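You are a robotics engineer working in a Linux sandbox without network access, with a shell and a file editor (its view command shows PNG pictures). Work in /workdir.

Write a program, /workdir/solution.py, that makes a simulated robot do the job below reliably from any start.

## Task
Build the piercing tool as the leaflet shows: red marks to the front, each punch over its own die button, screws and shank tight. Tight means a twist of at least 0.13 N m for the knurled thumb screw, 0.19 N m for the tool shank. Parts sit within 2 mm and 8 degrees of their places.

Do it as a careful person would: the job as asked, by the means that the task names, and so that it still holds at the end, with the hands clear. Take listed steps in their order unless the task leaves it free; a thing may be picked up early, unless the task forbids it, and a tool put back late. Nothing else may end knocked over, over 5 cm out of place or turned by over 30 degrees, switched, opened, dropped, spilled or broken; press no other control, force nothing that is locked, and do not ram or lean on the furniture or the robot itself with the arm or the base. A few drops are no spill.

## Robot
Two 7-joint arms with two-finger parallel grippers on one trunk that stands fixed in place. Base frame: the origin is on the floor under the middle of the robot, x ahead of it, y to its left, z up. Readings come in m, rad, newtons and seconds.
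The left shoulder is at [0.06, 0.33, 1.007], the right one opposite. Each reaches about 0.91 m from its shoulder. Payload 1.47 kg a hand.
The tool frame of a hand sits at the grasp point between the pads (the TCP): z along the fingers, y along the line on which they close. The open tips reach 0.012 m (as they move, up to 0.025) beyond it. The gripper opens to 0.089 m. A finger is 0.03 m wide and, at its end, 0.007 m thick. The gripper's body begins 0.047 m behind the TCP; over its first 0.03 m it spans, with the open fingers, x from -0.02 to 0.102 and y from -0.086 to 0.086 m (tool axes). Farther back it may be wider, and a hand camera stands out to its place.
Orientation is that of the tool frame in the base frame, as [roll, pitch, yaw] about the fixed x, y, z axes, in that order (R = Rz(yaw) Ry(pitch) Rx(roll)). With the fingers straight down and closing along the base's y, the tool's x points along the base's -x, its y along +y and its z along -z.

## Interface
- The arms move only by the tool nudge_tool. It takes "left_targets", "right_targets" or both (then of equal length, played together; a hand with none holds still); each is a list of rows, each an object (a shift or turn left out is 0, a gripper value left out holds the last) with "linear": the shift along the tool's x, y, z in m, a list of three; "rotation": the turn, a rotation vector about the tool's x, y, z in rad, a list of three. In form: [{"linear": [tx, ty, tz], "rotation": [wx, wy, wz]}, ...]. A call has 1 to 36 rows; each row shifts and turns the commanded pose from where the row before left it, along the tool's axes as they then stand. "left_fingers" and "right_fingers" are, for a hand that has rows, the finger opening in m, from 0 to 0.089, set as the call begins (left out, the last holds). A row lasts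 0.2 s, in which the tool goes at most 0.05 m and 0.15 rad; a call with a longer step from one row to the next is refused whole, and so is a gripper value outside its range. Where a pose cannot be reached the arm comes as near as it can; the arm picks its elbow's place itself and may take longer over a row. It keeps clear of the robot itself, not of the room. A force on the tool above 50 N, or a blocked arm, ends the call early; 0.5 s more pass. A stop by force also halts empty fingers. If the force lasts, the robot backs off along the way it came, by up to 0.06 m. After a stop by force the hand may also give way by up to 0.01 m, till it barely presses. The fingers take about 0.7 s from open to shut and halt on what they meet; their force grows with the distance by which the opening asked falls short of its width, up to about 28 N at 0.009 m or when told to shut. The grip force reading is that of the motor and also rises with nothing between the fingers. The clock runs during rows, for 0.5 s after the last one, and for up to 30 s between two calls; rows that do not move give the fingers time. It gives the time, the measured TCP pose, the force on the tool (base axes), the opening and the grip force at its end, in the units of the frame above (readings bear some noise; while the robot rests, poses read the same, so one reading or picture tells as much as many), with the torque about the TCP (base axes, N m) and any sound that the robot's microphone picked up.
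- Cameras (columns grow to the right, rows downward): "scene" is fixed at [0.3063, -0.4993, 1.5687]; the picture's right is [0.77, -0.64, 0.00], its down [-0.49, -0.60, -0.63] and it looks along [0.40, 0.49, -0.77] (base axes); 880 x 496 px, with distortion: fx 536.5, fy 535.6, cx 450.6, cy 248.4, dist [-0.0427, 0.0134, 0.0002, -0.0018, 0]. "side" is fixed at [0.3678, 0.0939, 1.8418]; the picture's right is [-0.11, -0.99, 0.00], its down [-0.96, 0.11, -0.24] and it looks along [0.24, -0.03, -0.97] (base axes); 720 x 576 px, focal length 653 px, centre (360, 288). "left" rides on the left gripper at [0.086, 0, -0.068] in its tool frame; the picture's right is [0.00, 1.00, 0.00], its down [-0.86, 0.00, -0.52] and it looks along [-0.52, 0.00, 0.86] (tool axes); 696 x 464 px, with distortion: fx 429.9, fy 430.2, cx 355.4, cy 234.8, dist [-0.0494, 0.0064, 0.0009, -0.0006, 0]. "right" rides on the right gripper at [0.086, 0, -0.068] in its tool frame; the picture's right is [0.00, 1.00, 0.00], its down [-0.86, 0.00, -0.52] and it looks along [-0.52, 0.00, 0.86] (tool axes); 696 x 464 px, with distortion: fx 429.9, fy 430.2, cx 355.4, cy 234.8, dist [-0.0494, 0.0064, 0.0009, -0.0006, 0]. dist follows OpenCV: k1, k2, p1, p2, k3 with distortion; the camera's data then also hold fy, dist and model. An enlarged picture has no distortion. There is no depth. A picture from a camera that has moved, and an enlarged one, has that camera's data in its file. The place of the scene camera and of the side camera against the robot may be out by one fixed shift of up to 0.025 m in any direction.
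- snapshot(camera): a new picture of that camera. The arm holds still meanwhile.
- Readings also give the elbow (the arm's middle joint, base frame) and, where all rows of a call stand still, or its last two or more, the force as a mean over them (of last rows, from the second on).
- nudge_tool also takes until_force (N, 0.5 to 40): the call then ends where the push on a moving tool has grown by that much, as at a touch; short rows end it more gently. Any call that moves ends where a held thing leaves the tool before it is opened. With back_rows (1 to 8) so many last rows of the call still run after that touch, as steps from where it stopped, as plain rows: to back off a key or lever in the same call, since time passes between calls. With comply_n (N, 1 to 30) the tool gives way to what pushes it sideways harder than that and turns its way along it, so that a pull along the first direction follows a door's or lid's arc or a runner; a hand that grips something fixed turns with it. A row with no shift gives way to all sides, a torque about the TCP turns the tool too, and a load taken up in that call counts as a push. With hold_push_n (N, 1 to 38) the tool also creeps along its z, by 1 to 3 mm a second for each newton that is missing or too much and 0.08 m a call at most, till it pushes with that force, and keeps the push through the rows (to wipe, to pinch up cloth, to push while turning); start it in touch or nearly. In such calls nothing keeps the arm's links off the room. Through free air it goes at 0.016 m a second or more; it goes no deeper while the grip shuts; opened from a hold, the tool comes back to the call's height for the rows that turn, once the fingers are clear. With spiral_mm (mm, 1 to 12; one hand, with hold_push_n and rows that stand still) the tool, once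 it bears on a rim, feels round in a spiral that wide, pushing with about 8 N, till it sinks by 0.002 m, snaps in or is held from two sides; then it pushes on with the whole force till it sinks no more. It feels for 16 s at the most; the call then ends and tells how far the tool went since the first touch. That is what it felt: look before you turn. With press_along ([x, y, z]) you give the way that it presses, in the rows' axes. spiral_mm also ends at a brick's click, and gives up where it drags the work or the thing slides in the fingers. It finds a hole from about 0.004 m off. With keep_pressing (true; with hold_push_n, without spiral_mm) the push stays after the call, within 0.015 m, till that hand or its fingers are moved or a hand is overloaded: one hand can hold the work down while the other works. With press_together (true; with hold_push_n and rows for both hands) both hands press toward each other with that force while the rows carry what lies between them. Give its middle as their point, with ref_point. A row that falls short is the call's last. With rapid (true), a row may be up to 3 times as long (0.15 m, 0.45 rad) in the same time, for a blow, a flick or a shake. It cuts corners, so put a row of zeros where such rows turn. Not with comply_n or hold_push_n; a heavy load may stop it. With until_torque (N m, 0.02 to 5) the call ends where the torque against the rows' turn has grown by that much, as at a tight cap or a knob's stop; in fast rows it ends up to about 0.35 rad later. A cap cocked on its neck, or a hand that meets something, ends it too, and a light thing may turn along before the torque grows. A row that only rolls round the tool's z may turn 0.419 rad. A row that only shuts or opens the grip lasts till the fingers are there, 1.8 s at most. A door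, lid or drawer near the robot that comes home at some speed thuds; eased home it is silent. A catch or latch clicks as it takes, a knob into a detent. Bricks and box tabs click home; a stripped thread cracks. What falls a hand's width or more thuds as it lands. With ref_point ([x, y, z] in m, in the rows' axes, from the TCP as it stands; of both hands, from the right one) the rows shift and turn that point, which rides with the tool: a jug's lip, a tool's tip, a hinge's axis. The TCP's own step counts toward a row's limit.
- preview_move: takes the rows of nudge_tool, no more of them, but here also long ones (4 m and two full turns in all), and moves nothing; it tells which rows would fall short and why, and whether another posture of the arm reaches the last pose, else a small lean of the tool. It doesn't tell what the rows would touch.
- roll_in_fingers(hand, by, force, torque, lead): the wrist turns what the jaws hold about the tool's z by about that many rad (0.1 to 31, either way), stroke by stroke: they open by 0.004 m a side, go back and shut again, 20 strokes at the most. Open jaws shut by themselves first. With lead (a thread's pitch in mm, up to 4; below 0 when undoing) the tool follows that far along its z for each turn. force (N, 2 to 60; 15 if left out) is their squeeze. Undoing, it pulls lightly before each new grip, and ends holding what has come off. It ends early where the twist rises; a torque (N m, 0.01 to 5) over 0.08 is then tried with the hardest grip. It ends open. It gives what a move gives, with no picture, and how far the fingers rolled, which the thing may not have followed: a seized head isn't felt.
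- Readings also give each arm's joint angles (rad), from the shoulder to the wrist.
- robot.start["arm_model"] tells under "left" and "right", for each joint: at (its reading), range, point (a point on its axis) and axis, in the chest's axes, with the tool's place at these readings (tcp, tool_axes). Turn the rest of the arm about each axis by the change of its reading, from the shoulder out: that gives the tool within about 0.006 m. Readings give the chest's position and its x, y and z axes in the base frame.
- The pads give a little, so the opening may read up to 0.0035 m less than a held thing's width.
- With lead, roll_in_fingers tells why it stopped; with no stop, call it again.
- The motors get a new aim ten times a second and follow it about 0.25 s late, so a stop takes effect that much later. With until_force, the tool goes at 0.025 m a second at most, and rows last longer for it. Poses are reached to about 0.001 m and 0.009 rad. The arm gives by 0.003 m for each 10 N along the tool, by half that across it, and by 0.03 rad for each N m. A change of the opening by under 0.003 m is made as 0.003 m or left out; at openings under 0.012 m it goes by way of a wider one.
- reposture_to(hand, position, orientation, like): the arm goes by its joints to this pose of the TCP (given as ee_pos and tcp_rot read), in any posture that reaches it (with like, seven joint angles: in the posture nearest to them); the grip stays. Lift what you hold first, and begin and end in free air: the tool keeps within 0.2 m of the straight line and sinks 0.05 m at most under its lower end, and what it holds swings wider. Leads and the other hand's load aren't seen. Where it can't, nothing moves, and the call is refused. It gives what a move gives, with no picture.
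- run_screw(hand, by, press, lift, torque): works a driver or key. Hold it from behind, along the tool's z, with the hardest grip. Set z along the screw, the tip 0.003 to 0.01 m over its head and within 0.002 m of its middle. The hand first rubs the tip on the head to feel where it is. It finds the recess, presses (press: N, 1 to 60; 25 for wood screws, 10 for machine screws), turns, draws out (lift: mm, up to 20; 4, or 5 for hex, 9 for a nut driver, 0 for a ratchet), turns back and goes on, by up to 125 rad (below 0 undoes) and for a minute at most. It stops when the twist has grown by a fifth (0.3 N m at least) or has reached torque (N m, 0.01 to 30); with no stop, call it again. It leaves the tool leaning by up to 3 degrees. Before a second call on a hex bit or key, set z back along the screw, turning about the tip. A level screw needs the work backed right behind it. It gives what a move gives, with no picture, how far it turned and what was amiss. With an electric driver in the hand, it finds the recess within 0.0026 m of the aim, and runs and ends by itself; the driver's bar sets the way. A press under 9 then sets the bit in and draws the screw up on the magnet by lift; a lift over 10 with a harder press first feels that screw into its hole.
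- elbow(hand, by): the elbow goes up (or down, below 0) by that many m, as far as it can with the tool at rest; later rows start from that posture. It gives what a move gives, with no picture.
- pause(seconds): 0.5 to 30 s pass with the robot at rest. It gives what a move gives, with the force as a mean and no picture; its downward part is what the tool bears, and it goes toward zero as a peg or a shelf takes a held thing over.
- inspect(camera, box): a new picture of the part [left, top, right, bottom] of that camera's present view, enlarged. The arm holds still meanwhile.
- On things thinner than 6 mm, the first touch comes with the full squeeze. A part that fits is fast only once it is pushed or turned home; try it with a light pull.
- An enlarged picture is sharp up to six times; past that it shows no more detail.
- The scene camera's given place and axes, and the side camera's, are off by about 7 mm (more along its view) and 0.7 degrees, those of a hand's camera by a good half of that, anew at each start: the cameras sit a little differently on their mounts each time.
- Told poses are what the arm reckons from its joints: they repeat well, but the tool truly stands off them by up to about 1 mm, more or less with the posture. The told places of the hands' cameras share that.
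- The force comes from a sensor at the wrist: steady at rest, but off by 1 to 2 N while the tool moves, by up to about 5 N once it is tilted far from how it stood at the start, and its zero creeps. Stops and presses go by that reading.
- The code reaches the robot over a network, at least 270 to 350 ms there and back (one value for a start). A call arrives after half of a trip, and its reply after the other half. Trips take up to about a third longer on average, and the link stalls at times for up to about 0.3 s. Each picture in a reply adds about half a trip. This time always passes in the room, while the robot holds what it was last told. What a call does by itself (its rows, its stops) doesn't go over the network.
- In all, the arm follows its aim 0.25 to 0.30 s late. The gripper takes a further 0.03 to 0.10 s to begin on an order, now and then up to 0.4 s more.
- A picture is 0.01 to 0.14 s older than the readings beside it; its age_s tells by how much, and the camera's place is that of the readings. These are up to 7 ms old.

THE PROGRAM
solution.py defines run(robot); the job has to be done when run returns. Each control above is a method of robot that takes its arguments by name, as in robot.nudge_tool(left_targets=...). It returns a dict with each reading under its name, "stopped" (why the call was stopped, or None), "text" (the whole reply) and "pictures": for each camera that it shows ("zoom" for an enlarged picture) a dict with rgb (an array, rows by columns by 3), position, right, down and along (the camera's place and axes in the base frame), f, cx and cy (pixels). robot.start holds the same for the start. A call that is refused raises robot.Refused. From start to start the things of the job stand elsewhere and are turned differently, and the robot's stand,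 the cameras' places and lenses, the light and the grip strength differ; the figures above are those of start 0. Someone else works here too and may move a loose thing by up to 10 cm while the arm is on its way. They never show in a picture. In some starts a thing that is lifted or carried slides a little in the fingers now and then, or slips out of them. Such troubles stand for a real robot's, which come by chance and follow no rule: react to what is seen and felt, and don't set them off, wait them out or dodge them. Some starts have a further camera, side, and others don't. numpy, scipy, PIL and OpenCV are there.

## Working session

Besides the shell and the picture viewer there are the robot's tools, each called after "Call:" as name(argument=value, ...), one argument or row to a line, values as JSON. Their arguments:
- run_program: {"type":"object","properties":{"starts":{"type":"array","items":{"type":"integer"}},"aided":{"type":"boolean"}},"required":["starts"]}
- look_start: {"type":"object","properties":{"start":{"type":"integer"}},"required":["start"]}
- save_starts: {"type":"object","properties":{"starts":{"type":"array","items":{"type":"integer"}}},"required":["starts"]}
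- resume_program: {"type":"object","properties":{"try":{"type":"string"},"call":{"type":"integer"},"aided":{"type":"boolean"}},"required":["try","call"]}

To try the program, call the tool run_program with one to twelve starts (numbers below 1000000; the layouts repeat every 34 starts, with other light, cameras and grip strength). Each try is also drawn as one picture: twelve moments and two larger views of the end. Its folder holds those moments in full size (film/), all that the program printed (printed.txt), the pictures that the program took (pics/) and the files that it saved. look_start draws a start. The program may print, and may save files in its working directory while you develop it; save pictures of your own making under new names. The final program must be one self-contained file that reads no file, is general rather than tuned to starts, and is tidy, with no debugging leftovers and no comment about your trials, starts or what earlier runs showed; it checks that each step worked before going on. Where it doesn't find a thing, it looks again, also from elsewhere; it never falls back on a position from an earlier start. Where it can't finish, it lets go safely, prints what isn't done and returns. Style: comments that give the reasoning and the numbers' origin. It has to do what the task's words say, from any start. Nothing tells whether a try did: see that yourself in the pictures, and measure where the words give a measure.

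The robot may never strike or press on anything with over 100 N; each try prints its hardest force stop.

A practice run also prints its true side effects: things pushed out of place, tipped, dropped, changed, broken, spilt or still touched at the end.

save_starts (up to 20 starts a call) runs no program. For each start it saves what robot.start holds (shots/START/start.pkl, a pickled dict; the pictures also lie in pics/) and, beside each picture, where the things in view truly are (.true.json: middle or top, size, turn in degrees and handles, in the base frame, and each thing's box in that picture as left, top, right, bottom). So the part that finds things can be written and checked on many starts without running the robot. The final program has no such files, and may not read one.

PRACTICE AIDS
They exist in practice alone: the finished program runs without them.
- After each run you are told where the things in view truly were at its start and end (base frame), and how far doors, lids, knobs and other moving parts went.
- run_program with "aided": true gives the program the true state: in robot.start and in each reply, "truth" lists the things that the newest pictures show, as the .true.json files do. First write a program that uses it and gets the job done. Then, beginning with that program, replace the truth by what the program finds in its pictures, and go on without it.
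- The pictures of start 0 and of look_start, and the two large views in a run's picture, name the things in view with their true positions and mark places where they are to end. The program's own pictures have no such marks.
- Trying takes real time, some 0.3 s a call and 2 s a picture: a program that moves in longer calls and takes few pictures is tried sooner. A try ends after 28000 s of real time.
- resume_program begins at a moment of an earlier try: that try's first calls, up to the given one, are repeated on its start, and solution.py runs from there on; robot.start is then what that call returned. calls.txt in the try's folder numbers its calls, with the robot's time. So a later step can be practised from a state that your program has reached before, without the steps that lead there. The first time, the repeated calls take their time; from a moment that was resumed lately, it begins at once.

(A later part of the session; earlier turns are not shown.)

```bash
cd /workdir && sed -n 1,340p src/h_job.py
```

```text
# ---------------------------------------------------------------- the job
# Spots on the table (m, ahead and left of the base) from whose pictures each arm maps its side.
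MAP_SPOTS = {'left': [(-0.07, 0.35), (0.11, 0.35), (0.13, 0.07), (-0.08, 0.07)],
             'right': [(-0.07, -0.27), (0.11, -0.23), (0, -0.05)]}


def centred(in_hand, shape):
    """A part's pose in the hand once the pads have closed: between them, and upright to their line."""
    up, middle = in_hand[:3, 2], carry(in_hand, shape.middle)
    in_hand = turned_about(in_hand, middle, np.cross(up, unit(up * [1, 0, 1])))
    return shifted(in_hand, -EY * in_hand[1, 3])


def swing(part, stroke, start, end, pace=1.0):
    """Tool poses about a part's axis between two angles, clockwise from the start of a stroke."""
    angles = start + (end - start) * np.r_[eased(abs(end - start) / 0.145 / pace), 1]
    return [part.frame @ at_mm(yaw=-angle) @ stroke.tool for angle in angles]


class Job:
    def __init__(self, robot):
        self.robot, self.scene = robot, Scene()
        self.arms = self.right, self.left = Arm(robot, 'right'), Arm(robot, 'left')
        # arm: the one at work. held: the part that it holds, and in_hand: that part's pose in its tool frame.
        self.arm, self.held, self.in_hand = self.right, None, None
        # How much has gone wrong with the present part.
        self.troubles = 0
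        # Whether any plate has had to be pushed.
        self.pushed = False

    # ---- getting about

    def other(self, arm):
        return self.right if arm is self.left else self.left

    def hand_and_load(self, *gaps, slide=0.0):
        points = [hand_points(*gaps)]
        if self.held:
            points += [carry(self.in_hand, self.held.shape.skin - EZ * share * slide) for share in (0, 1)]
        return np.vstack(points)

    def travel(self, arm, goal, fingers=None):
        """Take a hand, and what it holds, over everything to a safe height above goal."""
        other, parking = self.other(arm), goal is arm.park
        if not other.parked and not parking:
            self.travel(other, other.park)
        # There is room under a load for it to slide down in the fingers.
        points = self.hand_and_load(arm.gap, fingers or arm.gap, slide=SLIDE)
        skyline, self.arm = self.scene.skyline(self.held), arm
        rise = max(0, skyline.rise(goal, points, 12) + 12 * MM)
        goal = shifted(goal, EZ * rise)
        arm.tidy()
        path = arm.route(goal, skyline, points, rise)
        if path is None:
            # Sort the arm's posture out where there is room to swing, and set out from there.
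            note('no route', arm.joints, fs(goal))
            roomy = pose([0.55, 0.22 * arm.side, 1.02], arm.aim[:3, :3])
            if not arm.parked:
                arm.follow(arm.route(roomy, skyline, points) or arm.path_over(roomy, skyline, points))
            with suppress(self.robot.Refused):
                arm.straighten()
            path = arm.route(goal, skyline, points, rise)
            if path is None:
                arm.tried.append(goal)
                raise Trouble(f'the {arm.name} hand has no way to get there')
        arm.parked = False
        # A small error in the aim's turn grows with the way, so a second move may be needed.
        if not arm.follow(path, fingers=fingers) and apart(arm.tool, goal)[0] > (20 if parking else 2) * MM:
            arm.move(goal)
        if arm.stopped or apart(arm.tool, goal)[0] > (20 if parking else 4) * MM:
            raise Trouble(f'the {arm.name} hand did not get where it should ({arm.stopped})')
        arm.parked = parking

    def withdraw(self, arm, clear_of):
        """Draw an empty hand up along its pads, that far, and on till it is above everything."""
        clear = shifted(arm.aim, rising(arm.tool) * clear_of)
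        high = shifted(clear, EZ * max(0, self.scene.skyline().rise(clear, hand_points(OPEN), 12) + 5 * MM))
        arm.follow(arm.path(arm.aim, clear, 0.5) + arm.path(clear, high) + [high])

    def view_from(self, arm, target, distance, swing=0, lean=31):
        """Point an empty hand's camera at target, or as near to it as the fence and the reach allow."""
        target = np.minimum(target, [np.inf, arm.fence - BULGE - 5 * MM, np.inf])
        for lean in range(lean, 80, 3):
            goal = arm.viewpoint(target, distance, swing * DEG, lean * DEG)
            if arm.spare_reach(goal) > 20 * MM:
                break
        self.travel(arm, goal, OPEN)

    # ---- taking stock

    def overlook(self, arm, spot):
        target = np.r_[spot, self.scene.table]
        self.view_from(arm, target, 0.38, -arm.bearing(target) / DEG, 38 if spot[0] > 0.75 else 31)
        return arm.look()

    def survey(self):
        """Map the table with both hand cameras, and find out on the way just how these are mounted."""
        scene, maps, bases = self.scene, [], []
        for arm in self.arms:
            arm.straighten()
        # The base comes first, for it tells where the table lies.
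        if not any(scene.find_base([shift_to_pads(self.overlook(self.right, (0.7, y)))])
                   for y in (0.03, 0.17, -0.11, 0.1, -0.25)):
            raise Trouble('the base was not found')
        for arm in self.arms:
            arm.fence = scene.base.frame[1, 3] + FENCE
            wide = [shift_to_pads(self.overlook(arm, scene.base.frame[:2, 3] + spot)) for spot in MAP_SPOTS[arm.name]]
            close = []
            for x, y, swing, lean in ((60, 0, 35, 31), (0, 25, 0, 55), (-60, 0, -30, 31), (0, -35, 0, 12)):
                target = carry(scene.base.frame, np.array([x * arm.side, y, 0]) * MM)
                self.view_from(arm, target, 0.27, swing * arm.side, lean)
                close.append(arm.look())
            arm.trim(wide + close)
            scene.base.frame = calibrate(close + wide[-1:], scene.base.frame)
            maps.append(wide)
            bases.append(scene.base.frame)
        # Stretched out, the arms disagree about places by some mm; both are made to go by the mean.
        scene.base.frame = changed(bases[0], difference(*bases) / 2)
        for arm, base, wide in zip(self.arms, bases, maps):
            arm.align((scene.base.frame - base)[:3, 3], wide)
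        scene.table, views = scene.base.frame[2, 3] - BASE_HEIGHT * MM, maps[0] + maps[1]
        scene.find_plates(views)
        scene.find_rack(views)
        scene.rack.seat = scene.rack.frame
        scene.find_tray(views)
        scene.find_fixtures(views)

    def map_plates(self):
        """Map the left side anew: a pushed plate may have dragged the rack along, and that other plates."""
        views = [self.overlook(self.left, self.scene.base.frame[:2, 3] + spot) for spot in MAP_SPOTS['left']]
        self.scene.find_plates(views)
        self.scene.find_rack(views)
        note('mapped', ds(self.scene.rack.seat, self.scene.rack.frame), *[fs(part.frame) for part in self.scene.parts if part.is_plate and not part.seated], view=views[1], shape=RACK, frame=self.scene.rack.frame)

    def nearer_arm(self, spot):
        return min(self.arms, key=lambda arm: np.linalg.norm(spot[:2] - arm.shoulder[:2]) - 0.04 * (arm is self.arm))

    def find(self, part):
        """Look for a part: first where it was last known to be, then farther and farther from there."""
        scene, best = self.scene, Match(0.4, None)
        last = (scene.base if part.frame is None else part).middle[:2]
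        spots = scene.base.frame[:2, 3] + (MAP_SPOTS['left'] + MAP_SPOTS['right'] + [(-0.12, 0.42), (-0.12, -0.42)])
        for count, spot in enumerate([last] + sorted(spots, key=lambda spot: np.linalg.norm(spot - last))):
            for suspect in self.scan(part, spot):
                with suppress(Trouble):
                    best = max(best, self.make_sure(part, suspect), key=lambda match: match.score)
                if best.score > 0.65:
                    break
            # The longer the search, the less is asked of a find.
            if best.frame is not None and best.score > 0.55 - 0.02 * count:
                break
        if best.frame is None:
            part.frame = None
            raise Trouble('it was not found')
        frame = best.frame if part.is_plate else scene.settled(part, best.frame)
        if part.is_plate and part.turns == 2 and part.frame is not None and apart(frame, part.frame)[1] > 90 * DEG:
            # It looks the same both ways round, and has more likely turned by the lesser angle.
            frame = frame @ at_mm(yaw=np.pi)
        note('found', round(best.score, 2), fs(frame))
        part.on_tray = part.on_tray and part.frame is not None and apart(frame, part.frame)[0] < 4 * MM
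        part.fallen |= tilt_of(frame) > 30 * DEG
        part.frame = frame

    def scan(self, part, spot):
        """Look down on a spot, and enlarge what may be the part. Returns the two likeliest poses at the most."""
        scene, arm, closer = self.scene, self.nearer_arm(spot), []
        self.view_from(arm, np.r_[spot, scene.table], 0.33)
        view = arm.look()
        note('wide', spot, view=view)
        if part.on_tray:
            scene.find_tray([view])
        for suspect in islice(scene.suspects(view, part), 6):
            zoom = arm.look(carry(suspect, part.shape.hull), 25 * MM)
            closer.append(scene.identify([zoom], part, suspect))
            note('suspect', round(closer[-1][0], 2), fs(closer[-1][1]), view=zoom, shape=part.shape, frame=closer[-1][1], hidden=scene.screens(part))
            if closer[-1].score > 0.78:
                break
        return [frame for score, frame in sorted(closer, key=lambda match: -match.score)[:2] if score > 0.42]

    def make_sure(self, part, suspect):
        """Look at a suspect closely from three places, to tell which way up and round it lies."""
        middle, views = carry(suspect, part.shape.middle), []
        arm = self.nearer_arm(middle)
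        for aside, lean in ((-0.06, 31), (0.06, 31), (0, 55)):
            self.view_from(arm, middle + aside * EY, 0.25 if part.is_plate else 0.2, 0, lean)
            views.append(arm.look(carry(suspect, part.shape.hull), 18 * MM))
        match = self.scene.identify(views, part, suspect)
        if 0.2 < match.score < 0.72 and not part.is_plate:
            match = max(match, self.scene.identify_leaning(views, part, match.frame), key=lambda found: found.score)
        for view in views: note('sure', round(match.score, 2), fs(match.frame), view=view, shape=part.shape, frame=match.frame, hidden=self.scene.screens(part))
        # A button scores about 0.1 more than the shiny pins, and so do the empty seats that look like it.
        return match._replace(score=match.score - 0.12 * bool(part.shape.lines))

    # ---- taking a part

    def rise_over(self, part, tool, gap):
        """How far a hand must rise from that pose to be well clear of the part."""
        top = carry(part.frame, part.shape.hull)[:, 2].max()
        return max(top - carry(tool, hand_points(gap))[:, 2].min(), 0) + 12 * MM

    def sight(self, part, arm, slack):
        """Measure a part that should be where it was last seen, to within slack."""
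        hidden = self.scene.screens(part)
        view = arm.look(carry(part.frame, part.shape.hull), 12 * MM)
        doubt = (3 * MM,) * 3 + (2 * DEG,) * 3 if part.is_plate else (
            3 * MM, 3 * MM, 0.7 * MM, 0.3 * DEG, 0.3 * DEG, 2 * DEG)
        doubt = spread_about(part.frame, part.shape.middle, doubt)
        frame = fit([view], part.shape, part.frame, SEARCH[2:] + (0.2,), doubt, hidden).frame
        score = likeness([view], part.shape, frame, hidden, 0.1)
        note('seen', ds(part.frame, frame), round(score, 2), view=view, shape=part.shape, frame=frame, hidden=hidden)
        # A part in plain view scores 0.7 to 0.9. After a search it is known to be there, however it is lit.
        if score < (0.25 if self.troubles else 0.45) or apart(part.frame, frame)[0] > slack:
            raise Trouble('it is not where it was')
        part.frame = frame

    def reach_for(self, part, arm, tool, gap):
        """Bring the open hand to that pose in the part's frame, with two looks on the way down."""
        self.travel(arm, part.frame @ tool, OPEN)
        self.sight(part, arm, 8 * MM)
        goal = part.frame @ tool
        rise = rising(goal) * self.rise_over(part, goal, gap)
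        arm.set_fingers(gap)
        arm.move(shifted(goal, rise), 0.6)
        self.sight(part, arm, 5 * MM)
        goal = part.frame @ tool
        near = shifted(goal, 0.8 * rise)
        if arm.follow([near] + arm.path(near, goal) + [goal], until_force=8) and apart(arm.tool, goal)[0] > 3 * MM:
            raise Trouble('something is in the way of the fingers')
        note('down', ds(goal, arm.tool), arm.force, arm.stopped and arm.stopped[:20])

    def grasp(self, part, plan):
        """Close the fingers on a part. Returns its pose in the tool's frame."""
        arm, askew = plan.arm, isinstance(plan, Fetch)
        # What lies is taken with the tips right down on the ground, which the plan clears by about 1 mm.
        sink = part.frame[2, :3] * 1.2 * MM * (tilt_of(part.frame) > 30 * DEG)
        arm.tried.append(part.frame @ plan.tool)
        self.reach_for(part, arm, shifted(plan.tool, -sink), plan.width + 2 * ROOM)
        in_hand = inverse(arm.tool) @ part.frame
        arm.set_fingers(0)
        note('shut', arm.force, arm.gap)
        if not (3 * MM < arm.gap < plan.width + 6 * MM if askew else abs(arm.gap - plan.width) < 2.5 * MM):
            part.ghosts += [part.middle] * (arm.gap < 3 * MM)
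            raise Trouble('the fingers did not close on it as they should')
        return in_hand if askew else centred(in_hand, part.shape)

    def take(self, part, plan):
        self.in_hand = self.grasp(part, plan)
        plan.arm.load, self.held, part.on_tray = plan.arm.gap, part, False
        if plan.arm.lift(25 * MM, until_force=25):
            raise Trouble('it is caught on something')

    def let_go(self, arm, frame, gap):
        """Open the fingers to that gap, leaving the part at frame, and draw the hand up."""
        part = self.held
        arm.load, self.held, part.frame = None, None, frame
        # Openings under 12 mm would go by way of a wider one.
        arm.set_fingers(max(gap, 13 * MM))
        self.withdraw(arm, self.rise_over(part, arm.tool, gap))

    def measure_held(self, arm, view):
        """Find the held part in a picture. It may have slid down between the pads, or swung about them."""
        part, hidden = self.held, self.scene.screens(self.held)
        was = view.tool @ self.in_hand
        pinch = carry(view.tool, EZ * (tip_reach(arm.gap) - 4 * MM))
        doubt = spread_in(self.in_hand, (1 * MM, 0.5 * MM, 1 * MM, 0.3 * DEG, 2 * DEG, 0.5 * DEG))

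        def merit(found):
            """A change has to show plainly, all the more if it is not straight down."""
            shift = carry(found.frame, part.shape.middle) - carry(was, part.shape.middle)
            has_moved = np.linalg.norm(shift) > 1.7 * MM or apart(was, found.frame)[1] > 3 * DEG
            return found.support - 0.07 * has_moved - min(40 * np.hypot(*shift[:2]), 0.1)
        starts = [(slide, 0, SEARCH[4:]) for slide in np.arange(0, SLIDE + 3 * MM, 3 * MM)]
        starts += product((0, 6 * MM, 12 * MM), np.array([0, -7, 7, -15, 15]) * DEG, [SEARCH[1:]])
        starts = [(shifted(turned_about(was, pinch, swing * view.tool[:3, 1]), -EZ * slide), blurs)
                  for slide, swing, blurs in starts]
        if part.is_plate and arm.gap < 15 * MM:
            # Held by its stud, the punch holder may also roll between the pads.
            doubt[5, 5] += (2 * DEG) ** 2
            starts += [(was @ at_mm(yaw=yaw * DEG), SEARCH[1:]) for yaw in (-4, 4, -8, 8, -13, 13)]
        fits = [fit([view], part.shape, start, blurs + (0.2,), doubt, hidden) for start, blurs in starts]
        found = max(fits, key=merit)
        note('held', ds(was, found.frame), round(found.support, 2), view=view, shape=part.shape, frame=found.frame, hidden=hidden)
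        if found.support < 0.3:
            raise Trouble('it cannot be made out between the fingers')
        part.frame, self.in_hand = found.frame, inverse(view.tool) @ found.frame

    # ---- moving it to a better place

    def set_down(self, part, plan):
        arm, place = plan.arm, plan.place.frame
        self.travel(arm, place @ inverse(self.in_hand))
        if not isinstance(plan, Fetch):
            with suppress(Trouble):
                self.measure_held(arm, arm.look(carry(arm.tool @ self.in_hand, part.shape.hull), 25 * MM))
        goal = place @ inverse(self.in_hand)
        arm.move(shifted(goal, EZ * 30 * MM), 0.6)
        end = plan.drop if plan.drop > 0.5 * MM else -5 * MM
        heights = [*np.arange(26 * MM, max(end, 8 * MM), -4 * MM), *np.arange(8 * MM, end, -MM), end, end]
        arm.follow([shifted(goal, EZ * height) for height in heights], until_force=10)
        rest = arm.tool @ self.in_hand
        note('set down', ds(place, rest), arm.force, arm.stopped and arm.stopped[:20])
        self.let_go(arm, shifted(rest, EZ * (place[2, 3] - rest[2, 3])), plan.width + 2 * ROOM)
        if rest[2, 3] > place[2, 3] + plan.drop + 4 * MM:
            raise Trouble('it came to rest on something')
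        if part.fallen or tilt_of(place) > DEG:
            self.find(part)

    def push(self, part, plan):
        arm = plan.arm
        self.reach_for(part, arm, plan.tool, plan.gap)
        start, path = arm.aim, list(plan.way @ arm.aim)
        part.frame, self.pushed = plan.end, True
        if isinstance(plan, Drag):
            # The rows that stand still let the force build up; 15 N is three times the heaviest plate's weight.
            arm.follow([start] * 5 + path + path[-1:] * 2, hold_push_n=15, press_along=(-start[2, :3]).tolist())
            note('dragged', arm.force, arm.stopped, ds(path[-1], arm.tool), fs(plan.end))
            # The robot may take the plate for a load that it loses, and stop this move.
            arm.lift(15 * MM)
        else:
            arm.follow(path + path[-1:], until_force=25)
            note('pushed', arm.force, arm.stopped, fs(plan.end))
            # Back off before rising, so that the tips do not lift its edge.
            arm.move(shifted(arm.aim, 3 * MM * unit((path[-2] - path[-1])[:3, 3])), until_force=10)
        self.withdraw(arm, 30 * MM)
        self.map_plates()
        self.find(part)

    def put_rack_back(self):
        """Slide the empty rack back by one of its rails, if it is more than halfway to being out of place."""
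        rack = self.scene.rack
        for self.troubles in range(1, 5):
            self.map_plates()
            if np.all(apart(rack.frame, rack.seat) < (25 * MM, 15 * DEG)):
                return
            with suppress(Trouble, self.robot.Refused):
                planner = Planner(self.arms, self.scene, rack)
                plan = planner.carry(planner.holding(rack.frame)[0], Place(rack.seat, None, 0, 0),
                                     *planner.holding(rack.seat))
```

```bash
cd /workdir && sed -n 341,680p src/h_job.py
```

```text
                note('rack', desc(plan, rack))
                if np.isfinite(plan.cost):
                    self.slide(rack, plan)
        raise Trouble('the rack is not back in its place')

    def slide(self, part, plan):
        arm, gap = plan.arm, plan.width + 2 * ROOM
        try:
            self.grasp(part, plan)
            way = plan.place.frame @ inverse(on_floor(part.frame, plan.place.frame[2, 3]))
            arm.move(way @ arm.aim, 0.3, until_force=15)
            note('slid', arm.force, arm.stopped)
        finally:
            arm.set_fingers(gap)
            self.withdraw(arm, 30 * MM)

    # ---- putting it in

    def look_across(self, arm):
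        """Measure a long part's swing with the other hand's camera, as the hand that holds it sees it end on."""
        part, other = self.held, self.other(arm)
        hidden = self.scene.screens(part) + [solid.moved(arm.tool) for solid in finger_solids(arm.gap) + HAND_BODY]
        points, goals = carry(part.frame, part.shape.skin), []
        # Of two places, the one is taken from which the pillars and the fingers hide less of it.
        for bearing in np.array([120, 145]) * DEG * other.side:
            spot = np.minimum(part.middle + 0.38 * turn(bearing * EZ)[:, 0], [np.inf, other.fence - 0.27, np.inf])
            way = part.middle - spot
            goal = pose([*spot[:2], 1.0], leaning(0.7 * np.arctan2(way[1], way[0]), 70 * DEG))
            if other.rehearse(other.path(other.aim, goal) + [goal] + other.path(goal, other.park)):
                eye = (goal @ other.mount)[:3, 3]
                goals.append((np.any([solid.hides(eye, points, 2 * MM) for solid in hidden], 0).sum(), goal))
        if not goals:
            return
        other.move(min(goals, key=lambda pair: pair[0])[1])
        view = other.look(carry(part.frame, part.shape.hull), 15 * MM)
        other.move(other.park)
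        top = carry(part.frame, 2 * part.shape.middle)
        doubt = spread_about(self.in_hand, 2 * part.shape.middle, (2 * MM,) * 3 + (0.2 * DEG, 4 * DEG, 0.2 * DEG))
        fits = [fit([view], part.shape, turned_about(part.frame, top, swing * DEG * arm.tool[:3, 1]),
                    SEARCH[2:] + (0.2,), doubt, hidden) for swing in range(-15, 16, 3)]
        found = max(fits, key=lambda found: found.support)
        note('across', ds(part.frame, found.frame), round(found.support, 2), round(found.surplus), view=view, shape=part.shape, frame=found.frame, hidden=hidden)
        if found.surplus > 12:
            # The arms disagree about places, so only the swing is taken over.
            swing = turn_vector(found.frame[:3, :3] @ part.frame[:3, :3].T) @ arm.tool[:3, 1]
            part.frame = turned_about(part.frame, top, swing * arm.tool[:3, 1])
            self.in_hand = inverse(arm.tool) @ part.frame

    def check_grip(self, plan):
        """A plan holds while the part is about where it was taken, and the arm still reaches its place."""
        above = shifted(plan.place.frame, EZ * (plan.place.entry + 10 * MM)) @ inverse(self.in_hand)
        if np.any(apart(self.in_hand, inverse(plan.tool)) > (4 * MM, 5 * DEG)) or plan.arm.spare_reach(above) < 0:
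            raise Trouble('it has moved in the fingers')

    def line_up(self, part, plan, doubtful=False):
        """Measure the held part and its guide in one picture; returns where its place then is."""
        arm, (goal, guide, entry, _) = plan.arm, plan.place
        mouth = carry(shifted(goal, EZ * entry), part.shape.hull * [1, 1, 0])
        view = arm.look(np.vstack([carry(arm.tool @ self.in_hand, part.shape.hull), mouth]),
                        (50 if part.is_plate else 22) * MM)
        self.measure_held(arm, view)
        if doubtful and not (part.is_plate or part.shape.lines):
            self.look_across(arm)
        self.check_grip(plan)
        # What this picture does not tell is left as the arm has seen it before.
        doubt = (1 * MM, 1 * MM, 0.5 * MM, 1e-4, 1e-4, 0.3 * DEG)
        found = fit_around(view, guide.shape, guide.frame @ arm.offsets.setdefault(guide.name, pose()),
                           doubt, self.scene.solids(guide))
        if found.support > 0.4:
            arm.offsets[guide.name] = inverse(guide.frame) @ found.frame
        note('guide', ds(guide.frame, found.frame), round(found.support, 2), view=view, shape=guide.shape, frame=found.frame, hidden=self.scene.solids(guide))
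        return guide.frame @ arm.offsets[guide.name] @ inverse(guide.frame) @ goal

    def insert(self, part, plan):
        arm, entry, relief = plan.arm, plan.place.entry, self.scene.relief(part)

        def height():
            return (arm.tool @ self.in_hand)[2, 3] - goal[2, 3]

        def miss():
            return np.hypot(*(carry(arm.tool @ self.in_hand, part.leading) - carry(goal, part.leading))[:, :2].T).max()

        def hover():
            arm.settle(shifted(goal, EZ * (entry + 3 * MM)) @ inverse(self.in_hand), carry(self.in_hand, part.leading),
                       0.3 * MM, lambda aside: relief.rise(aside, self.hand_and_load(arm.gap), 2) < 0)

        def lower():
            """Slowly where it may meet something: at the mouth and at the bottom. Returns how far it swerved."""
            end, heights, above = plan.drop if plan.drop > 0.5 * MM else -2 * MM, [height()], arm.tool
            while heights[-1] > end:
                slow = heights[-1] > entry - 3 * MM or heights[-1] < end + 6 * MM
                heights.append(max(end, heights[-1] - (1.3 if slow else 4) * MM))
            arm.follow([shifted(arm.aim, EZ * (h - heights[0])) for h in heights[1:] + [end]], until_force=12)
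            note('went to', ds(goal, arm.tool @ self.in_hand), arm.force, arm.stopped and arm.stopped[:20])
            return np.hypot(*(arm.tool - above)[:2, 3])
        self.travel(arm, shifted(plan.place.frame, EZ * entry) @ inverse(self.in_hand))
        goal = self.line_up(part, plan)
        arm.move(shifted(goal, EZ * (entry + 10 * MM)) @ inverse(self.in_hand), 0.6)
        hover()
        # The chamfers catch within about 1 mm. If two tries fail, try in a ring round the spot,
        # every other time in a wider one. A profile whose turn is not well known is tried turned, too.
        offsets = [at_mm(yaw=yaw * DEG) for yaw in (8, -8) if (part.fallen or part.is_punch) and part.turns < ROUND]
        radius, step = (2.5, 30) if self.troubles % 2 else (1.3, 60)
        offsets += [at_mm(yaw=yaw * DEG) @ at_mm(side * radius, yaw=-yaw * DEG)
                    for yaw in range(0, 180, step) for side in (1, -1)]
        for attempt, offset in enumerate([pose(), pose()] + offsets):
            # Each miss may have shifted it in the fingers, so each try is measured anew.
            goal = self.line_up(part, plan, attempt > 0 or self.troubles > 0) @ offset
            note('miss', ds(goal, arm.tool @ self.in_hand))
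            if miss() > 0.45 * MM or not entry + MM < height() < entry + 6 * MM:
                hover()
            if miss() > 1.2 * MM:
                continue
            # A chamfer that has caught pushes the hand toward the hole, so it goes on from where that stops it.
            for _ in range(3):
                if lower() < 0.7 * MM or not arm.stopped or height() < plan.drop + 2 * MM:
                    break
            if height() < max(plan.drop + 2 * MM, entry - 8 * MM):
                break
            arm.lift(entry + 4 * MM - height())
        else:
            raise Trouble('it does not go in')
        stuck = height() > plan.drop + 2.5 * MM
        self.let_go(arm, goal @ inverse(offset), arm.load + 2 * RELEASE)
        if stuck:
            raise Trouble('it has not gone right down')

    def locate(self, part, arm, heights=(0,)):
        """Where a picture shows a part that should be at its frame, or at one of these heights above it."""
        hidden = self.scene.screens(part)
        view = arm.look(carry(part.frame, part.shape.hull), 15 * MM + max(heights) / 3)
        doubt = (0.7 * MM, 0.7 * MM, 2 * MM, 0.3 * DEG, 0.3 * DEG, DEG)
        fits = [fit([view], part.shape, shifted(part.frame, EZ * height), SEARCH[3:] + (0.2,), doubt, hidden)
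                for height in heights]
        if fits[0].support < 0.55:
            fits[0] = fit_around(view, part.shape, part.frame, doubt, hidden)
        # A picture from above tells heights poorly, so another than the expected one has to show plainly.
        best = max(fits, key=lambda found: found.support + 0.1 * (found is fits[0]))
        frame = turned_to_lines(view, part.shape, best.frame)
        score = likeness([view], part.shape, frame, hidden, 0.1)
        note('placed', ds(part.frame, frame), round(score, 2), [round(f.support, 2) for f in fits[:5]], view=view, shape=part.shape, frame=frame, hidden=hidden)
        if score < 0.4 or np.hypot(*(frame - part.frame)[:2, 3]) > 3 * MM:
            raise Trouble('it is not seen in its seat')
        return frame

    def check_seated(self, part, arm):
        if self.locate(part, arm, np.arange(0, part.entry, 4 * MM))[2, 3] > part.frame[2, 3] + 2.5 * MM:
            raise Trouble('it has not gone right down')

    def square_up(self, part):
        """Feel that a button is right down, and turn it back under the fingertips if it spun as it dropped.

        Its flat leaves it about 10 degrees of play each way, which is more than the job allows.
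        """
        arm, tool = Planner(self.arms, self.scene, part).touch()
        down = False
        for attempt in range(7):
            self.travel(arm, part.frame @ tool, 25 * MM)
            seen = self.locate(part, arm)
            error = wrap(yaw_of(seen) - yaw_of(part.frame))
            if down and abs(error) < (2.2 + attempt / 3) * DEG:
                return
            middle = pose([*seen[:2, 3], part.frame[2, 3]], part.frame[:3, :3])
            arm.move(middle @ at_mm(z=14) @ tool, fingers=0)
            # The last 4 mm press with about 4 N. The button follows two thirds of the turn.
            arm.follow([middle @ at_mm(z=z) @ tool for z in (10, 6, 3, 0, -2, -4, -4)]
                       + [middle @ at_mm(z=-4, yaw=-share * error) @ tool for share in (0.4, 0.8, 1.2, 1.5, 1.5)])
            # A button that stands proud stops the tips higher, and an empty seat not at all.
            down = -2.7 * MM < (arm.tool @ inverse(tool) - middle)[2, 3] < 2 * MM
            note('pressed', error / DEG, ds(middle, arm.tool @ inverse(tool)), arm.force)
            arm.lift(20 * MM)
        raise Trouble('it does not sit square in its seat')

    def reach_to_turn(self, part, stroke, seat):
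        """Bring the open hand round a part that stands in or over its seat. Returns the fingers' gap."""
        part.frame, gap = pose(part.frame[:3, 3], seat[:3, :3]), stroke.width + 2 * ROOM
        note('strokes', stroke.cost, stroke.arm.name, stroke.angle / DEG, np.arcsin(stroke.tool[2, 0]) / DEG, stroke.tool[:3, 3] * 1e3)
        self.reach_for(part, stroke.arm, stroke.tool, gap)
        part.frame = pose(part.frame[:3, 3], seat[:3, :3])
        return gap

    @staticmethod
    def close_to_turn(stroke):
        stroke.arm.set_fingers(0)
        if abs(stroke.arm.gap - stroke.width) > 2.5 * MM:
            raise Trouble('the fingers did not close on it as they should')

    def centre(self, part):
        """Turn a punch against its stop, where the pads slip on, and back to the middle of its play.

        Its round head hides how it has turned in the fingers and as it dropped. The oblong
        one has 10 degrees of play each way, which is more than the job allows.
        """
        seat, far = part.frame, 3 * part.play
        stroke = Planner(self.arms, self.scene, part, choice=HEAD_GRIPS).stroke(seat, far, far)
        if np.isinf(stroke.cost):
            return print(f'{part.name}: no hand has room to centre it, so it stays as it was put in')
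        arm, gap = stroke.arm, self.reach_to_turn(part, stroke, seat)
        self.close_to_turn(stroke)
        arm.follow(swing(part, stroke, 0, far, 0.6))
        note('at the stop', arm.force, arm.torque, arm.gap)
        arm.follow(swing(part, stroke, far, far - part.play, 0.3))
        arm.set_fingers(gap)
        part.frame = seat
        self.withdraw(arm, self.rise_over(part, arm.tool, gap))
        self.check_seated(part, arm)

    def tighten(self, part):
        """Run a threaded part down in strokes, till the wrist feels more than the twist asked for."""
        seat = shifted(self.scene.seat_of(part).frame, -EZ * part.thread)
        stroke = Planner(self.arms, self.scene, part).stroke(seat, LAST_STROKE)
        if np.isinf(stroke.cost):
            raise Trouble('no hand has room to turn it')
        arm, gap, turned, firm = stroke.arm, self.reach_to_turn(part, stroke, seat), 0, 0
        # The threads are four to five turns long.
        for count in range(int(9 * 2 * np.pi / stroke.angle)):
            self.close_to_turn(stroke)
            if firm == 3:
                # A stop by torque swings the hand back, so the last stroke has none, and lets go while it turns.
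                arm.follow(swing(part, stroke, 0, 0.85 * LAST_STROKE, 0.6))
                note('last stroke', arm.force, arm.torque)
                arm.follow(swing(part, stroke, 0.85 * LAST_STROKE, LAST_STROKE, 0.3), fingers=gap)
                return self.withdraw(arm, self.rise_over(part, arm.tool, gap))
            stop = arm.follow(swing(part, stroke, 0, stroke.angle), until_torque=1.08 * part.twist)
            angle = np.pi / 2 - wrap(yaw_of(arm.tool @ inverse(seat @ stroke.tool)) + np.pi / 2)
            # The pull that ends on letting go shows where the axis truly is: the arm gives 0.15 mm for each newton.
            pull = arm.force
            arm.set_fingers(gap)
            note('stroke %d turned %.0f' % (count, angle / DEG), pull - arm.force, part.frame[:3, 3] * 1e3, stop and stop[:50])
            part.frame = shifted(part.frame, (pull - arm.force) * [0.07 * MM, 0.07 * MM, 0])
            arm.follow(swing(part, stroke, angle, 0))
            if stop or count % 3 == 2:
                with suppress(Trouble):
                    part.frame[2, 3] = max(self.locate(part, arm)[2, 3], seat[2, 3])
                arm.follow(swing(part, stroke, 0, 0))
            # A black head shows its height poorly, so having run most of the thread also tells that it is down.
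            turned += angle
            down = part.frame[2, 3] < seat[2, 3] + 2.5 * MM or turned > 3.7 * 2 * np.pi
            # It is tight once three strokes have met the twist there. Not every stroke
            # does, for the pads slip over the knurl at little more than that.
            firm += down and 'torque' in (stop or '')
        raise Trouble('it does not get tight')

    # ---- the whole

    def plan(self, part, distrust):
        held = self.held and Grip(inverse(self.in_hand), self.arm.load, np.zeros(ROUND))
        return Planner(self.arms, self.scene, part, held).next_move(distrust)

    def advance(self, part):
        """Make the next move with a part."""
        if not part.seated:
            # A grip that has failed twice is changed if there is a good place for that, and later in any case.
            plan = self.plan(part, {2: 200, 5: np.inf}.get(self.troubles, 0))
            note(part.name, desc(plan, part))
            if isinstance(plan, (Push, Drag)):
                return self.push(part, plan)
            if not self.held:
                self.take(part, plan)
            if plan.place.guide is None:
                return self.set_down(part, plan)
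            self.insert(part, plan)
            if plan.place.guide.name != part.guide:
                return
            if not part.shape.lines:
                self.check_seated(part, plan.arm)
            # Each arm has its own small error, so the place that both go by is the one by design.
            part.frame, part.seated = plan.place.frame, True
        if part.shape.lines:
            self.square_up(part)
        if part.play:
            self.centre(part)
        if part.twist:
            self.tighten(part)
        part.done = True

    def take_stock(self, part):
        """After trouble: see whether the part is still in the hand, and else where it is."""
        arm = self.arm
        if self.held:
            part.frame, arm.load = arm.tool @ self.in_hand, None
            arm.set_fingers(0)
            if arm.gap > 5 * MM:
                arm.load = arm.gap
                return
            self.held = None
            if self.troubles == 1:
                # One slip says nothing against a grip.
                arm.tried.clear()
        if not arm.parked:
            arm.set_fingers(max(arm.gap + 2 * RELEASE, 13 * MM))
            self.withdraw(arm, 30 * MM)
        self.find(part)
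        part.seated = self.scene.is_seated(part)
        if part.seated:
            seat = self.scene.seat_of(part).frame
            part.frame = shifted(seat, EZ * np.clip(part.frame[2, 3] - seat[2, 3], -part.thread, 0))

    def fit_part(self, part):
        self.troubles, unsure = 0, part.frame is None
        for arm in self.arms:
            arm.tried = []
        for _ in range(16):
            try:
                if unsure:
                    self.take_stock(part)
                unsure = False
                self.advance(part)
            except (Trouble, self.robot.Refused) as trouble:
                print(f'{part.name}: {trouble}')
                note('TROUBLE', part.name, trouble)
                self.troubles, unsure = self.troubles + 1, True
            if part.done or self.troubles > 7:
                break
        return part.done

    def stand_clear(self):
        """Put down what is still held and take the hands away."""
        if self.held:
            with suppress(Trouble, self.robot.Refused):
                plan = self.plan(self.held, np.inf)
                (self.insert if plan.place.guide else self.set_down)(self.held, plan)
        with suppress(Trouble, self.robot.Refused):
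            self.travel(self.arm, self.arm.park)


def run(robot):
    job = Job(robot)
    try:
        job.survey()
        # Each step rests on those before it, so the first that fails ends the work.
        if all(job.fit_part(part) for part in job.scene.parts) and job.pushed:
            job.put_rack_back()
    except Exception as trouble:
        # Whatever the cause, nothing is to stay in the hands.
        print(f'Stopped: {trouble}')
    job.stand_clear()
    undone = [part.name for part in job.scene.parts if not part.done]
    print('Not done: ' + ', '.join(undone) if undone else 'The piercing tool is built.')
```

```bash
cd /workdir && cut -c1-150 runs/081_start110/calls.txt | sed -n 1,5p; echo ...; cut -c1-110 runs/081_start110/calls.txt | sed -n 330,470p; ls runs/081_start110/pics | tr '\n' ' ' | sed 's/[0-9]*_[a-z]*\.json //g'
```

```text
1 3.9 s reposture_to
2 7.7 s reposture_to
3 11.8 s nudge_tool
4 12.1 s snapshot
5 14.7 s elbow
...
330 767.1 s nudge_tool
331 769.0 s nudge_tool
332 771.0 s nudge_tool
333 771.4 s snapshot
334 782.1 s nudge_tool
335 782.4 s snapshot
336 791.3 s inspect
337 795.4 s nudge_tool
338 798.5 s nudge_tool
339 798.9 s snapshot
340 807.4 s inspect
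341 811.1 s nudge_tool
342 814.6 s nudge_tool
343 814.9 s inspect
344 817.4 s nudge_tool
345 817.9 s inspect
346 820.6 s nudge_tool
347 820.9 s inspect
348 823.5 s elbow
349 826.9 s nudge_tool
350 828.7 s reposture_to
351 832.6 s nudge_tool
352 833.9 s nudge_tool
353 834.1 s snapshot
354 844.4 s nudge_tool
355 846.7 s reposture_to
356 849.6 s nudge_tool
357 849.9 s snapshot
358 859.8 s nudge_tool
359 862.3 s nudge_tool
360 862.6 s snapshot
361 872.4 s nudge_tool
362 876.3 s nudge_tool
363 876.7 s snapshot
364 884.2 s inspect
365 885.0 s inspect
366 889.3 s nudge_tool
367 889.6 s snapshot
368 900.0 s nudge_tool
369 900.4 s snapshot
370 911.2 s nudge_tool
371 911.5 s snapshot
372 920.3 s nudge_tool
373 922.3 s nudge_tool
374 926.2 s nudge_tool
375 926.5 s snapshot
376 934.1 s inspect
377 935.2 s inspect
378 937.7 s nudge_tool
379 938.0 s snapshot
380 947.7 s nudge_tool
381 948.1 s snapshot
382 959.2 s nudge_tool
383 959.5 s snapshot
384 967.4 s inspect
385 971.9 s nudge_tool
386 975.9 s nudge_tool
387 976.2 s snapshot
388 986.0 s nudge_tool
389 986.4 s snapshot
390 994.8 s inspect
391 995.7 s inspect
392 999.4 s nudge_tool
393 1002.3 s nudge_tool
394 1002.7 s snapshot
395 1013.0 s nudge_tool
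396 1013.4 s snapshot
397 1024.4 s nudge_tool
398 1024.7 s snapshot
399 1035.6 s nudge_tool
400 1038.2 s nudge_tool
401 1038.5 s snapshot
402 1047.7 s nudge_tool
403 1049.6 s nudge_tool
404 1052.1 s nudge_tool
405 1055.5 s nudge_tool
406 1055.8 s snapshot
407 1064.4 s inspect
408 1066.9 s nudge_tool
409 1067.2 s snapshot
410 1077.9 s nudge_tool
411 1078.2 s snapshot
412 1087.3 s inspect
413 1090.8 s nudge_tool
414 1091.2 s snapshot
415 1099.2 s inspect
416 1100.4 s inspect
417 1104.8 s nudge_tool
418 1108.8 s nudge_tool
419 1109.1 s snapshot
420 1119.3 s nudge_tool
421 1119.7 s snapshot
422 1128.2 s inspect
423 1131.9 s nudge_tool
424 1134.9 s nudge_tool
425 1135.2 s snapshot
426 1145.8 s nudge_tool
427 1146.1 s snapshot
428 1157.3 s nudge_tool
429 1157.6 s snapshot
430 1168.5 s nudge_tool
431 1171.1 s nudge_tool
432 1171.4 s snapshot
433 1180.6 s nudge_tool
434 1182.6 s nudge_tool
435 1185.2 s nudge_tool
436 1188.5 s nudge_tool
437 1188.9 s snapshot
438 1197.4 s inspect
439 1200.1 s nudge_tool
440 1200.4 s snapshot
441 1208.9 s inspect
442 1212.0 s nudge_tool
443 1212.3 s snapshot
444 1222.1 s nudge_tool
445 1222.5 s snapshot
446 1232.9 s nudge_tool
447 1236.9 s nudge_tool
448 1237.2 s snapshot
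449 1246.4 s nudge_tool
450 1246.7 s snapshot
451 1254.3 s inspect
452 1255.2 s inspect
453 1258.8 s nudge_tool
454 1262.4 s nudge_tool
455 1262.7 s inspect
456 1265.2 s nudge_tool
457 1265.5 s inspect
458 1268.3 s nudge_tool
459 1268.6 s inspect
460 1271.1 s elbow
461 1275.1 s nudge_tool
462 1275.4 s snapshot
463 1285.2 s nudge_tool
464 1285.5 s snapshot
465 1294.3 s elbow
466 1297.2 s nudge_tool
467 1297.5 s snapshot
468 1308.5 s nudge_tool
469 1311.0 s nudge_tool
470 1311.3 s snapshot
000_left.png 000_right.png 000_scene.png 000_side.png 005_right.png 009_right.png 012_right.png 014_right.png 017_right.png 019_right.png 022_right.png 025_right.png 029_left.png 032_left.png 034_left.png 037_left.png 039_left.png 042_left.png 044_left.png 048_left.png 052_zoom.png 056_zoom.png 062_zoom.png 068_zoom.png 073_zoom.png 078_zoom.png 081_zoom.png 087_zoom.png 092_zoom.png 100_zoom.png 103_zoom.png 107_zoom.png 114_left.png 119_left.png 125_zoom.png 128_zoom.png 131_zoom.png 137_left.png 140_left.png 148_left.png 153_zoom.png 156_zoom.png 162_zoom.png 167_zoom.png 174_zoom.png 181_zoom.png 184_zoom.png 187_zoom.png 193_zoom.png 200_zoom.png 209_zoom.png 214_zoom.png 217_zoom.png 220_zoom.png 226_zoom.png 233_zoom.png 239_zoom.png 245_zoom.png 247_zoom.png 250_zoom.png 255_zoom.png 259_zoom.png 265_zoom.png 272_zoom.png 275_zoom.png 278_zoom.png 286_left.png 288_left.png 290_left.png 292_left.png 295_left.png 296_zoom.png 298_zoom.png 300_zoom.png 302_zoom.png 304_zoom.png 307_zoom.png 315_left.png 317_left.png 319_left.png 321_left.png 324_left.png 325_zoom.png 327_zoom.png 329_zoom.png 331_zoom.png 333_zoom.png 336_left.png 344_left.png 346_left.png 348_left.png 350_left.png 353_left.png 354_zoom.png 356_zoom.png 358_zoom.png 360_zoom.png 362_zoom.png 365_zoom.png 376_left.png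 378_left.png 379_zoom.png 382_right.png 383_zoom.png 387_zoom.png 389_zoom.png 391_zoom.png 397_right.png 401_left.png 405_right.png 408_left.png 409_zoom.png 410_zoom.png 412_left.png 415_left.png 417_left.png 421_left.png 422_zoom.png 423_zoom.png 425_left.png 428_left.png 430_left.png 431_zoom.png 434_right.png 436_right.png 437_zoom.png 438_zoom.png 442_left.png 444_left.png 446_left.png 449_right.png 455_left.png 456_zoom.png 458_left.png 460_left.png 461_zoom.png 463_left.png 464_zoom.png 465_zoom.png 469_right.png 471_right.png 472_zoom.png 475_left.png 477_left.png 479_left.png 483_right.png 488_left.png 489_zoom.png 491_left.png 492_zoom.png 494_left.png 496_left.png 500_right.png 502_right.png 503_zoom.png 504_zoom.png 507_zoom.png 509_zoom.png 511_zoom.png 514_left.png 516_left.png 519_left.png 523_right.png 528_left.png 529_zoom.png 531_left.png 533_left.png 534_zoom.png 536_left.png 537_zoom.png 541_right.png 543_right.png 544_zoom.png 547_left.png 549_left.png 551_left.png 554_right.png 560_left.png 561_zoom.png 563_left.png 565_left.png 567_left.png 570_right.png 573_right.png 574_zoom.png 578_left.png 580_left.png 582_left.png 585_right.png 590_left.png 591_zoom.png 593_left.png 595_left.png 596_zoom.png 599_left.png 600_zoom.png 603_right.png 605_right.png 606_zoom.png 609_zoom.png 611_zoom.png 613_zoom.png 615_left.png 617_left.png 619_left.png 623_right.png 
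```

```bash
cd /workdir && cat dev/mont.py; cat dev/common.py | head -80; cat dev/build.sh dev/final.sh; cat runs/081_start110/pics/376_left.json
```

```text
import sys,cv2,numpy as np
def mont(files,out,cols=2,w=None):
    ims=[cv2.imread(f) if isinstance(f,str) else f for f in files]
    if w: ims=[cv2.resize(i,(w,int(i.shape[0]*w/i.shape[1])),interpolation=cv2.INTER_AREA) for i in ims]
    H=max(i.shape[0] for i in ims); W=max(i.shape[1] for i in ims)
    rows=(len(ims)+cols-1)//cols
    o=np.zeros((rows*H,cols*W,3),np.uint8)
    for k,i in enumerate(ims):
        o[k//cols*H:k//cols*H+i.shape[0],k%cols*W:k%cols*W+i.shape[1]]=i
    cv2.imwrite(out,o)
if __name__=='__main__':
    mont(sys.argv[4:],sys.argv[1],int(sys.argv[2]),int(sys.argv[3]) or None)
import sys,glob,pickle,json,os,time
src=''.join(open(f).read() for f in sorted(glob.glob('/workdir/src/[a-z]_*.py')))
exec(compile(src,'solution_src','exec'))
sys.path.insert(0,'/workdir/dev')
from mont import mont
np.set_printoptions(precision=3,suppress=True,linewidth=160)
def campose(p):
    u,_,vt=np.linalg.svd(np.stack([p['right'],p['down'],p['along']],1)); return pose(p['position'],u@vt)
def draw(view,items,scale=1):
    im=view.rgb[...,::-1].astype(np.uint8).copy()
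    if scale!=1: im=cv2.resize(im,None,fx=scale,fy=scale,interpolation=cv2.INTER_CUBIC)
    for it in items:
        shape,frame=it[:2]; hid=it[2] if len(it)>2 else ()
        pts,ac,f,w,_=measure_edges(view,shape,frame,0.4*MM,list(hid)+(view.fingers if shape is not PADS else []))
        if len(pts)==0: continue
        for p,ww in zip(view.project(pts),w):
            q=((p+0.5)*scale-0.5)*16
            cv2.circle(im,(int(q[0]),int(q[1])),14,(0,int(255*min(1,ww*2)),int(255*max(0,1-ww*2))),-1,cv2.LINE_AA,4)
    return im
def loadpics(run):
    out=[]
    for f in sorted(glob.glob(run+'/pics/*.png')):
        p=json.load(open(f[:-4]+'.json')); p['rgb']=cv2.imread(f)[...,::-1].copy(); p['file']=os.path.basename(f); out.append(p)
    return out
def asview(d):
    v=View.__new__(View); v.__dict__.update(d); return v
def rectify(v,frame,xr,yr,ppm=4,grid=10,gamma=1):
    xs=np.arange(xr[0],xr[1],1/ppm); ys=np.arange(yr[1],yr[0],-1/ppm)
    X,Y=np.meshgrid(xs,ys); P=carry(frame,np.stack([X,Y,0*X],-1)*MM)
    im=(255*(sample(v.rgb,v.project(P))/255)**gamma)[...,::-1].astype(np.uint8).copy(); o=im.copy()
    for x in range(int(np.ceil(xr[0]/grid))*grid,int(xr[1]),grid):
        u=int((x-xr[0])*ppm); cv2.line(o,(u,0),(u,9999),(0,255,255) if x else (0,0,255),1)
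    for y in range(int(np.ceil(yr[0]/grid))*grid,int(yr[1]),grid):
        u=int((yr[1]-y)*ppm); cv2.line(o,(0,u),(9999,u),(0,255,255) if y else (0,0,255),1)
    im=cv2.addWeighted(im,0.78,o,0.22,0)
    for x in range(int(np.ceil(xr[0]/grid/2))*grid*2,int(xr[1]),2*grid): cv2.putText(im,str(x),(int((x-xr[0])*ppm),12),0,0.4,(0,0,255),1)
    for y in range(int(np.ceil(yr[0]/grid/2))*grid*2,int(yr[1]),2*grid): cv2.putText(im,str(y),(0,int((yr[1]-y)*ppm)),0,0.4,(0,0,255),1)
    return im
def loadlog(run):
    log,truth=pickle.load(open(run+'/log.pkl','rb')); out=[]; mounts={}
    for name,tag,d in log:
        v=asview(d); v.rgb=v.rgb.astype(np.float32); v.tone=np.log(cv2.GaussianBlur(v.rgb,(0,0),0.8)+25); v.fingers=[q.moved(v.tool) for q in finger_solids(v.gap)]
        v.told=v.mount.copy(); v.mount=mounts.setdefault(name,v.mount.copy()); v.arm=name; v.tag=tag; out.append(v)
    return out,truth
def fs(f): return '%s yaw %.2f tilt %.2f'%(np.round(f[:3,3]*1e3,1),yaw_of(f)/DEG,tilt_of(f)/DEG)
def ds(a,b):
    d=inverse(a)@b; return '%s %s'%(np.round(d[:3,3]*1e3,2),np.round(turn_vector(d[:3,:3])/DEG,2))
def load_job(run,n):
    g=dict(globals()); import io,builtins,base64,zlib
    h=open('/workdir/dev/h.py').read().replace("open('trace.txt','w')","sys.stdout").replace("open('log.txt','w')","sys.stdout")
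    exec(compile(h,'h','exec'),globals())
    globals()['STATE']=base64.b64encode(zlib.compress(open(f'{run}/state_{n:04d}.pkl','rb').read()))
    class R: start={}; Refused=Exception
    return make_job(R())
def loadviews(run):
    """Views of a harness run by call number, with .things (frames known at that time)."""
    vs=pickle.load(open(run+'/views.pkl','rb')); files=sorted(glob.glob(run+'/pics/*.png'),key=lambda f:int(os.path.basename(f).split('_')[0]))
    files=[f for f in files if not os.path.basename(f).startswith('000')][-len(vs):]
    class L(dict):
        def __getitem__(s,n):
            d,f=dict.__getitem__(s,n); p=json.load(open(f[:-4]+'.json')); p['rgb']=cv2.imread(f)[...,::-1].copy()
            v=View(p,d['tool'],d['mount'],d['gap']); v.things=d['things']; v.arm=d['arm']; assert abs(v.focal[0]-d['focal'][0])<1,(f,n); return v
    return L({d['n']:(d,f) for d,f in zip(vs,files)})
def survey_views(run):
    """(first views, {arm: (wide, close)}) of a survey, with trimmed tool poses and the told mounts."""
    V=loadviews(run); ns=sorted(V); vs=[V[n] for n in ns]; raw=[dict.__getitem__(V,n)[0] for n in ns]
    st=pickle.load(open(sorted(glob.glob(run+'/state_*.pkl'))[0],'rb')); arms={a['name']:a for a in st['arms']}
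    first=[v for v in vs if v.things['base'] is None]; out={}; k=len(first)
    for name,nw in (('right',len(MAP_SPOTS['right'])),('left',len(MAP_SPOTS['left']))):
        mine=vs[k:k+nw+4]; mount=mine[0].mount.copy()
        for v,d in zip(mine,raw[k:]):
            v.tool=v.tool@d['told']@inverse(arms[name]['told_mount']); v.mount=mount
        out[name]=(mine[:nw],mine[nw:]); k+=nw+4
    return first,out
#!/bin/bash
# usage: build.sh [extra files]; concatenates the sources into solution.py
cd /workdir; cat src/[a-z]_*.py "$@" > solution.py; python3 -m py_compile solution.py && rm -rf __pycache__; date
#!/bin/bash
# the clean build: the sources without their log lines
cd /workdir; cat src/[a-z]_*.py | grep -vE "^ *(for view in views: )?note\(" > solution.py; python3 -m py_compile solution.py && rm -rf __pycache__; md5sum solution.py; date
{"position": [0.6625, -0.0176, 1.068], "right": [-0.5047, -0.8633, 0.0005], "down": [-0.8633, 0.5046, 0.0053], "along": [-0.0048, 0.0023, -1.0], "f": 429.9, "cx": 355.4, "cy": 234.8, "fy": 430.2, "dist": [-0.0494, 0.0064, 0.0009, -0.0006, 0], "model": "radial", "age_s": 0.04}
```

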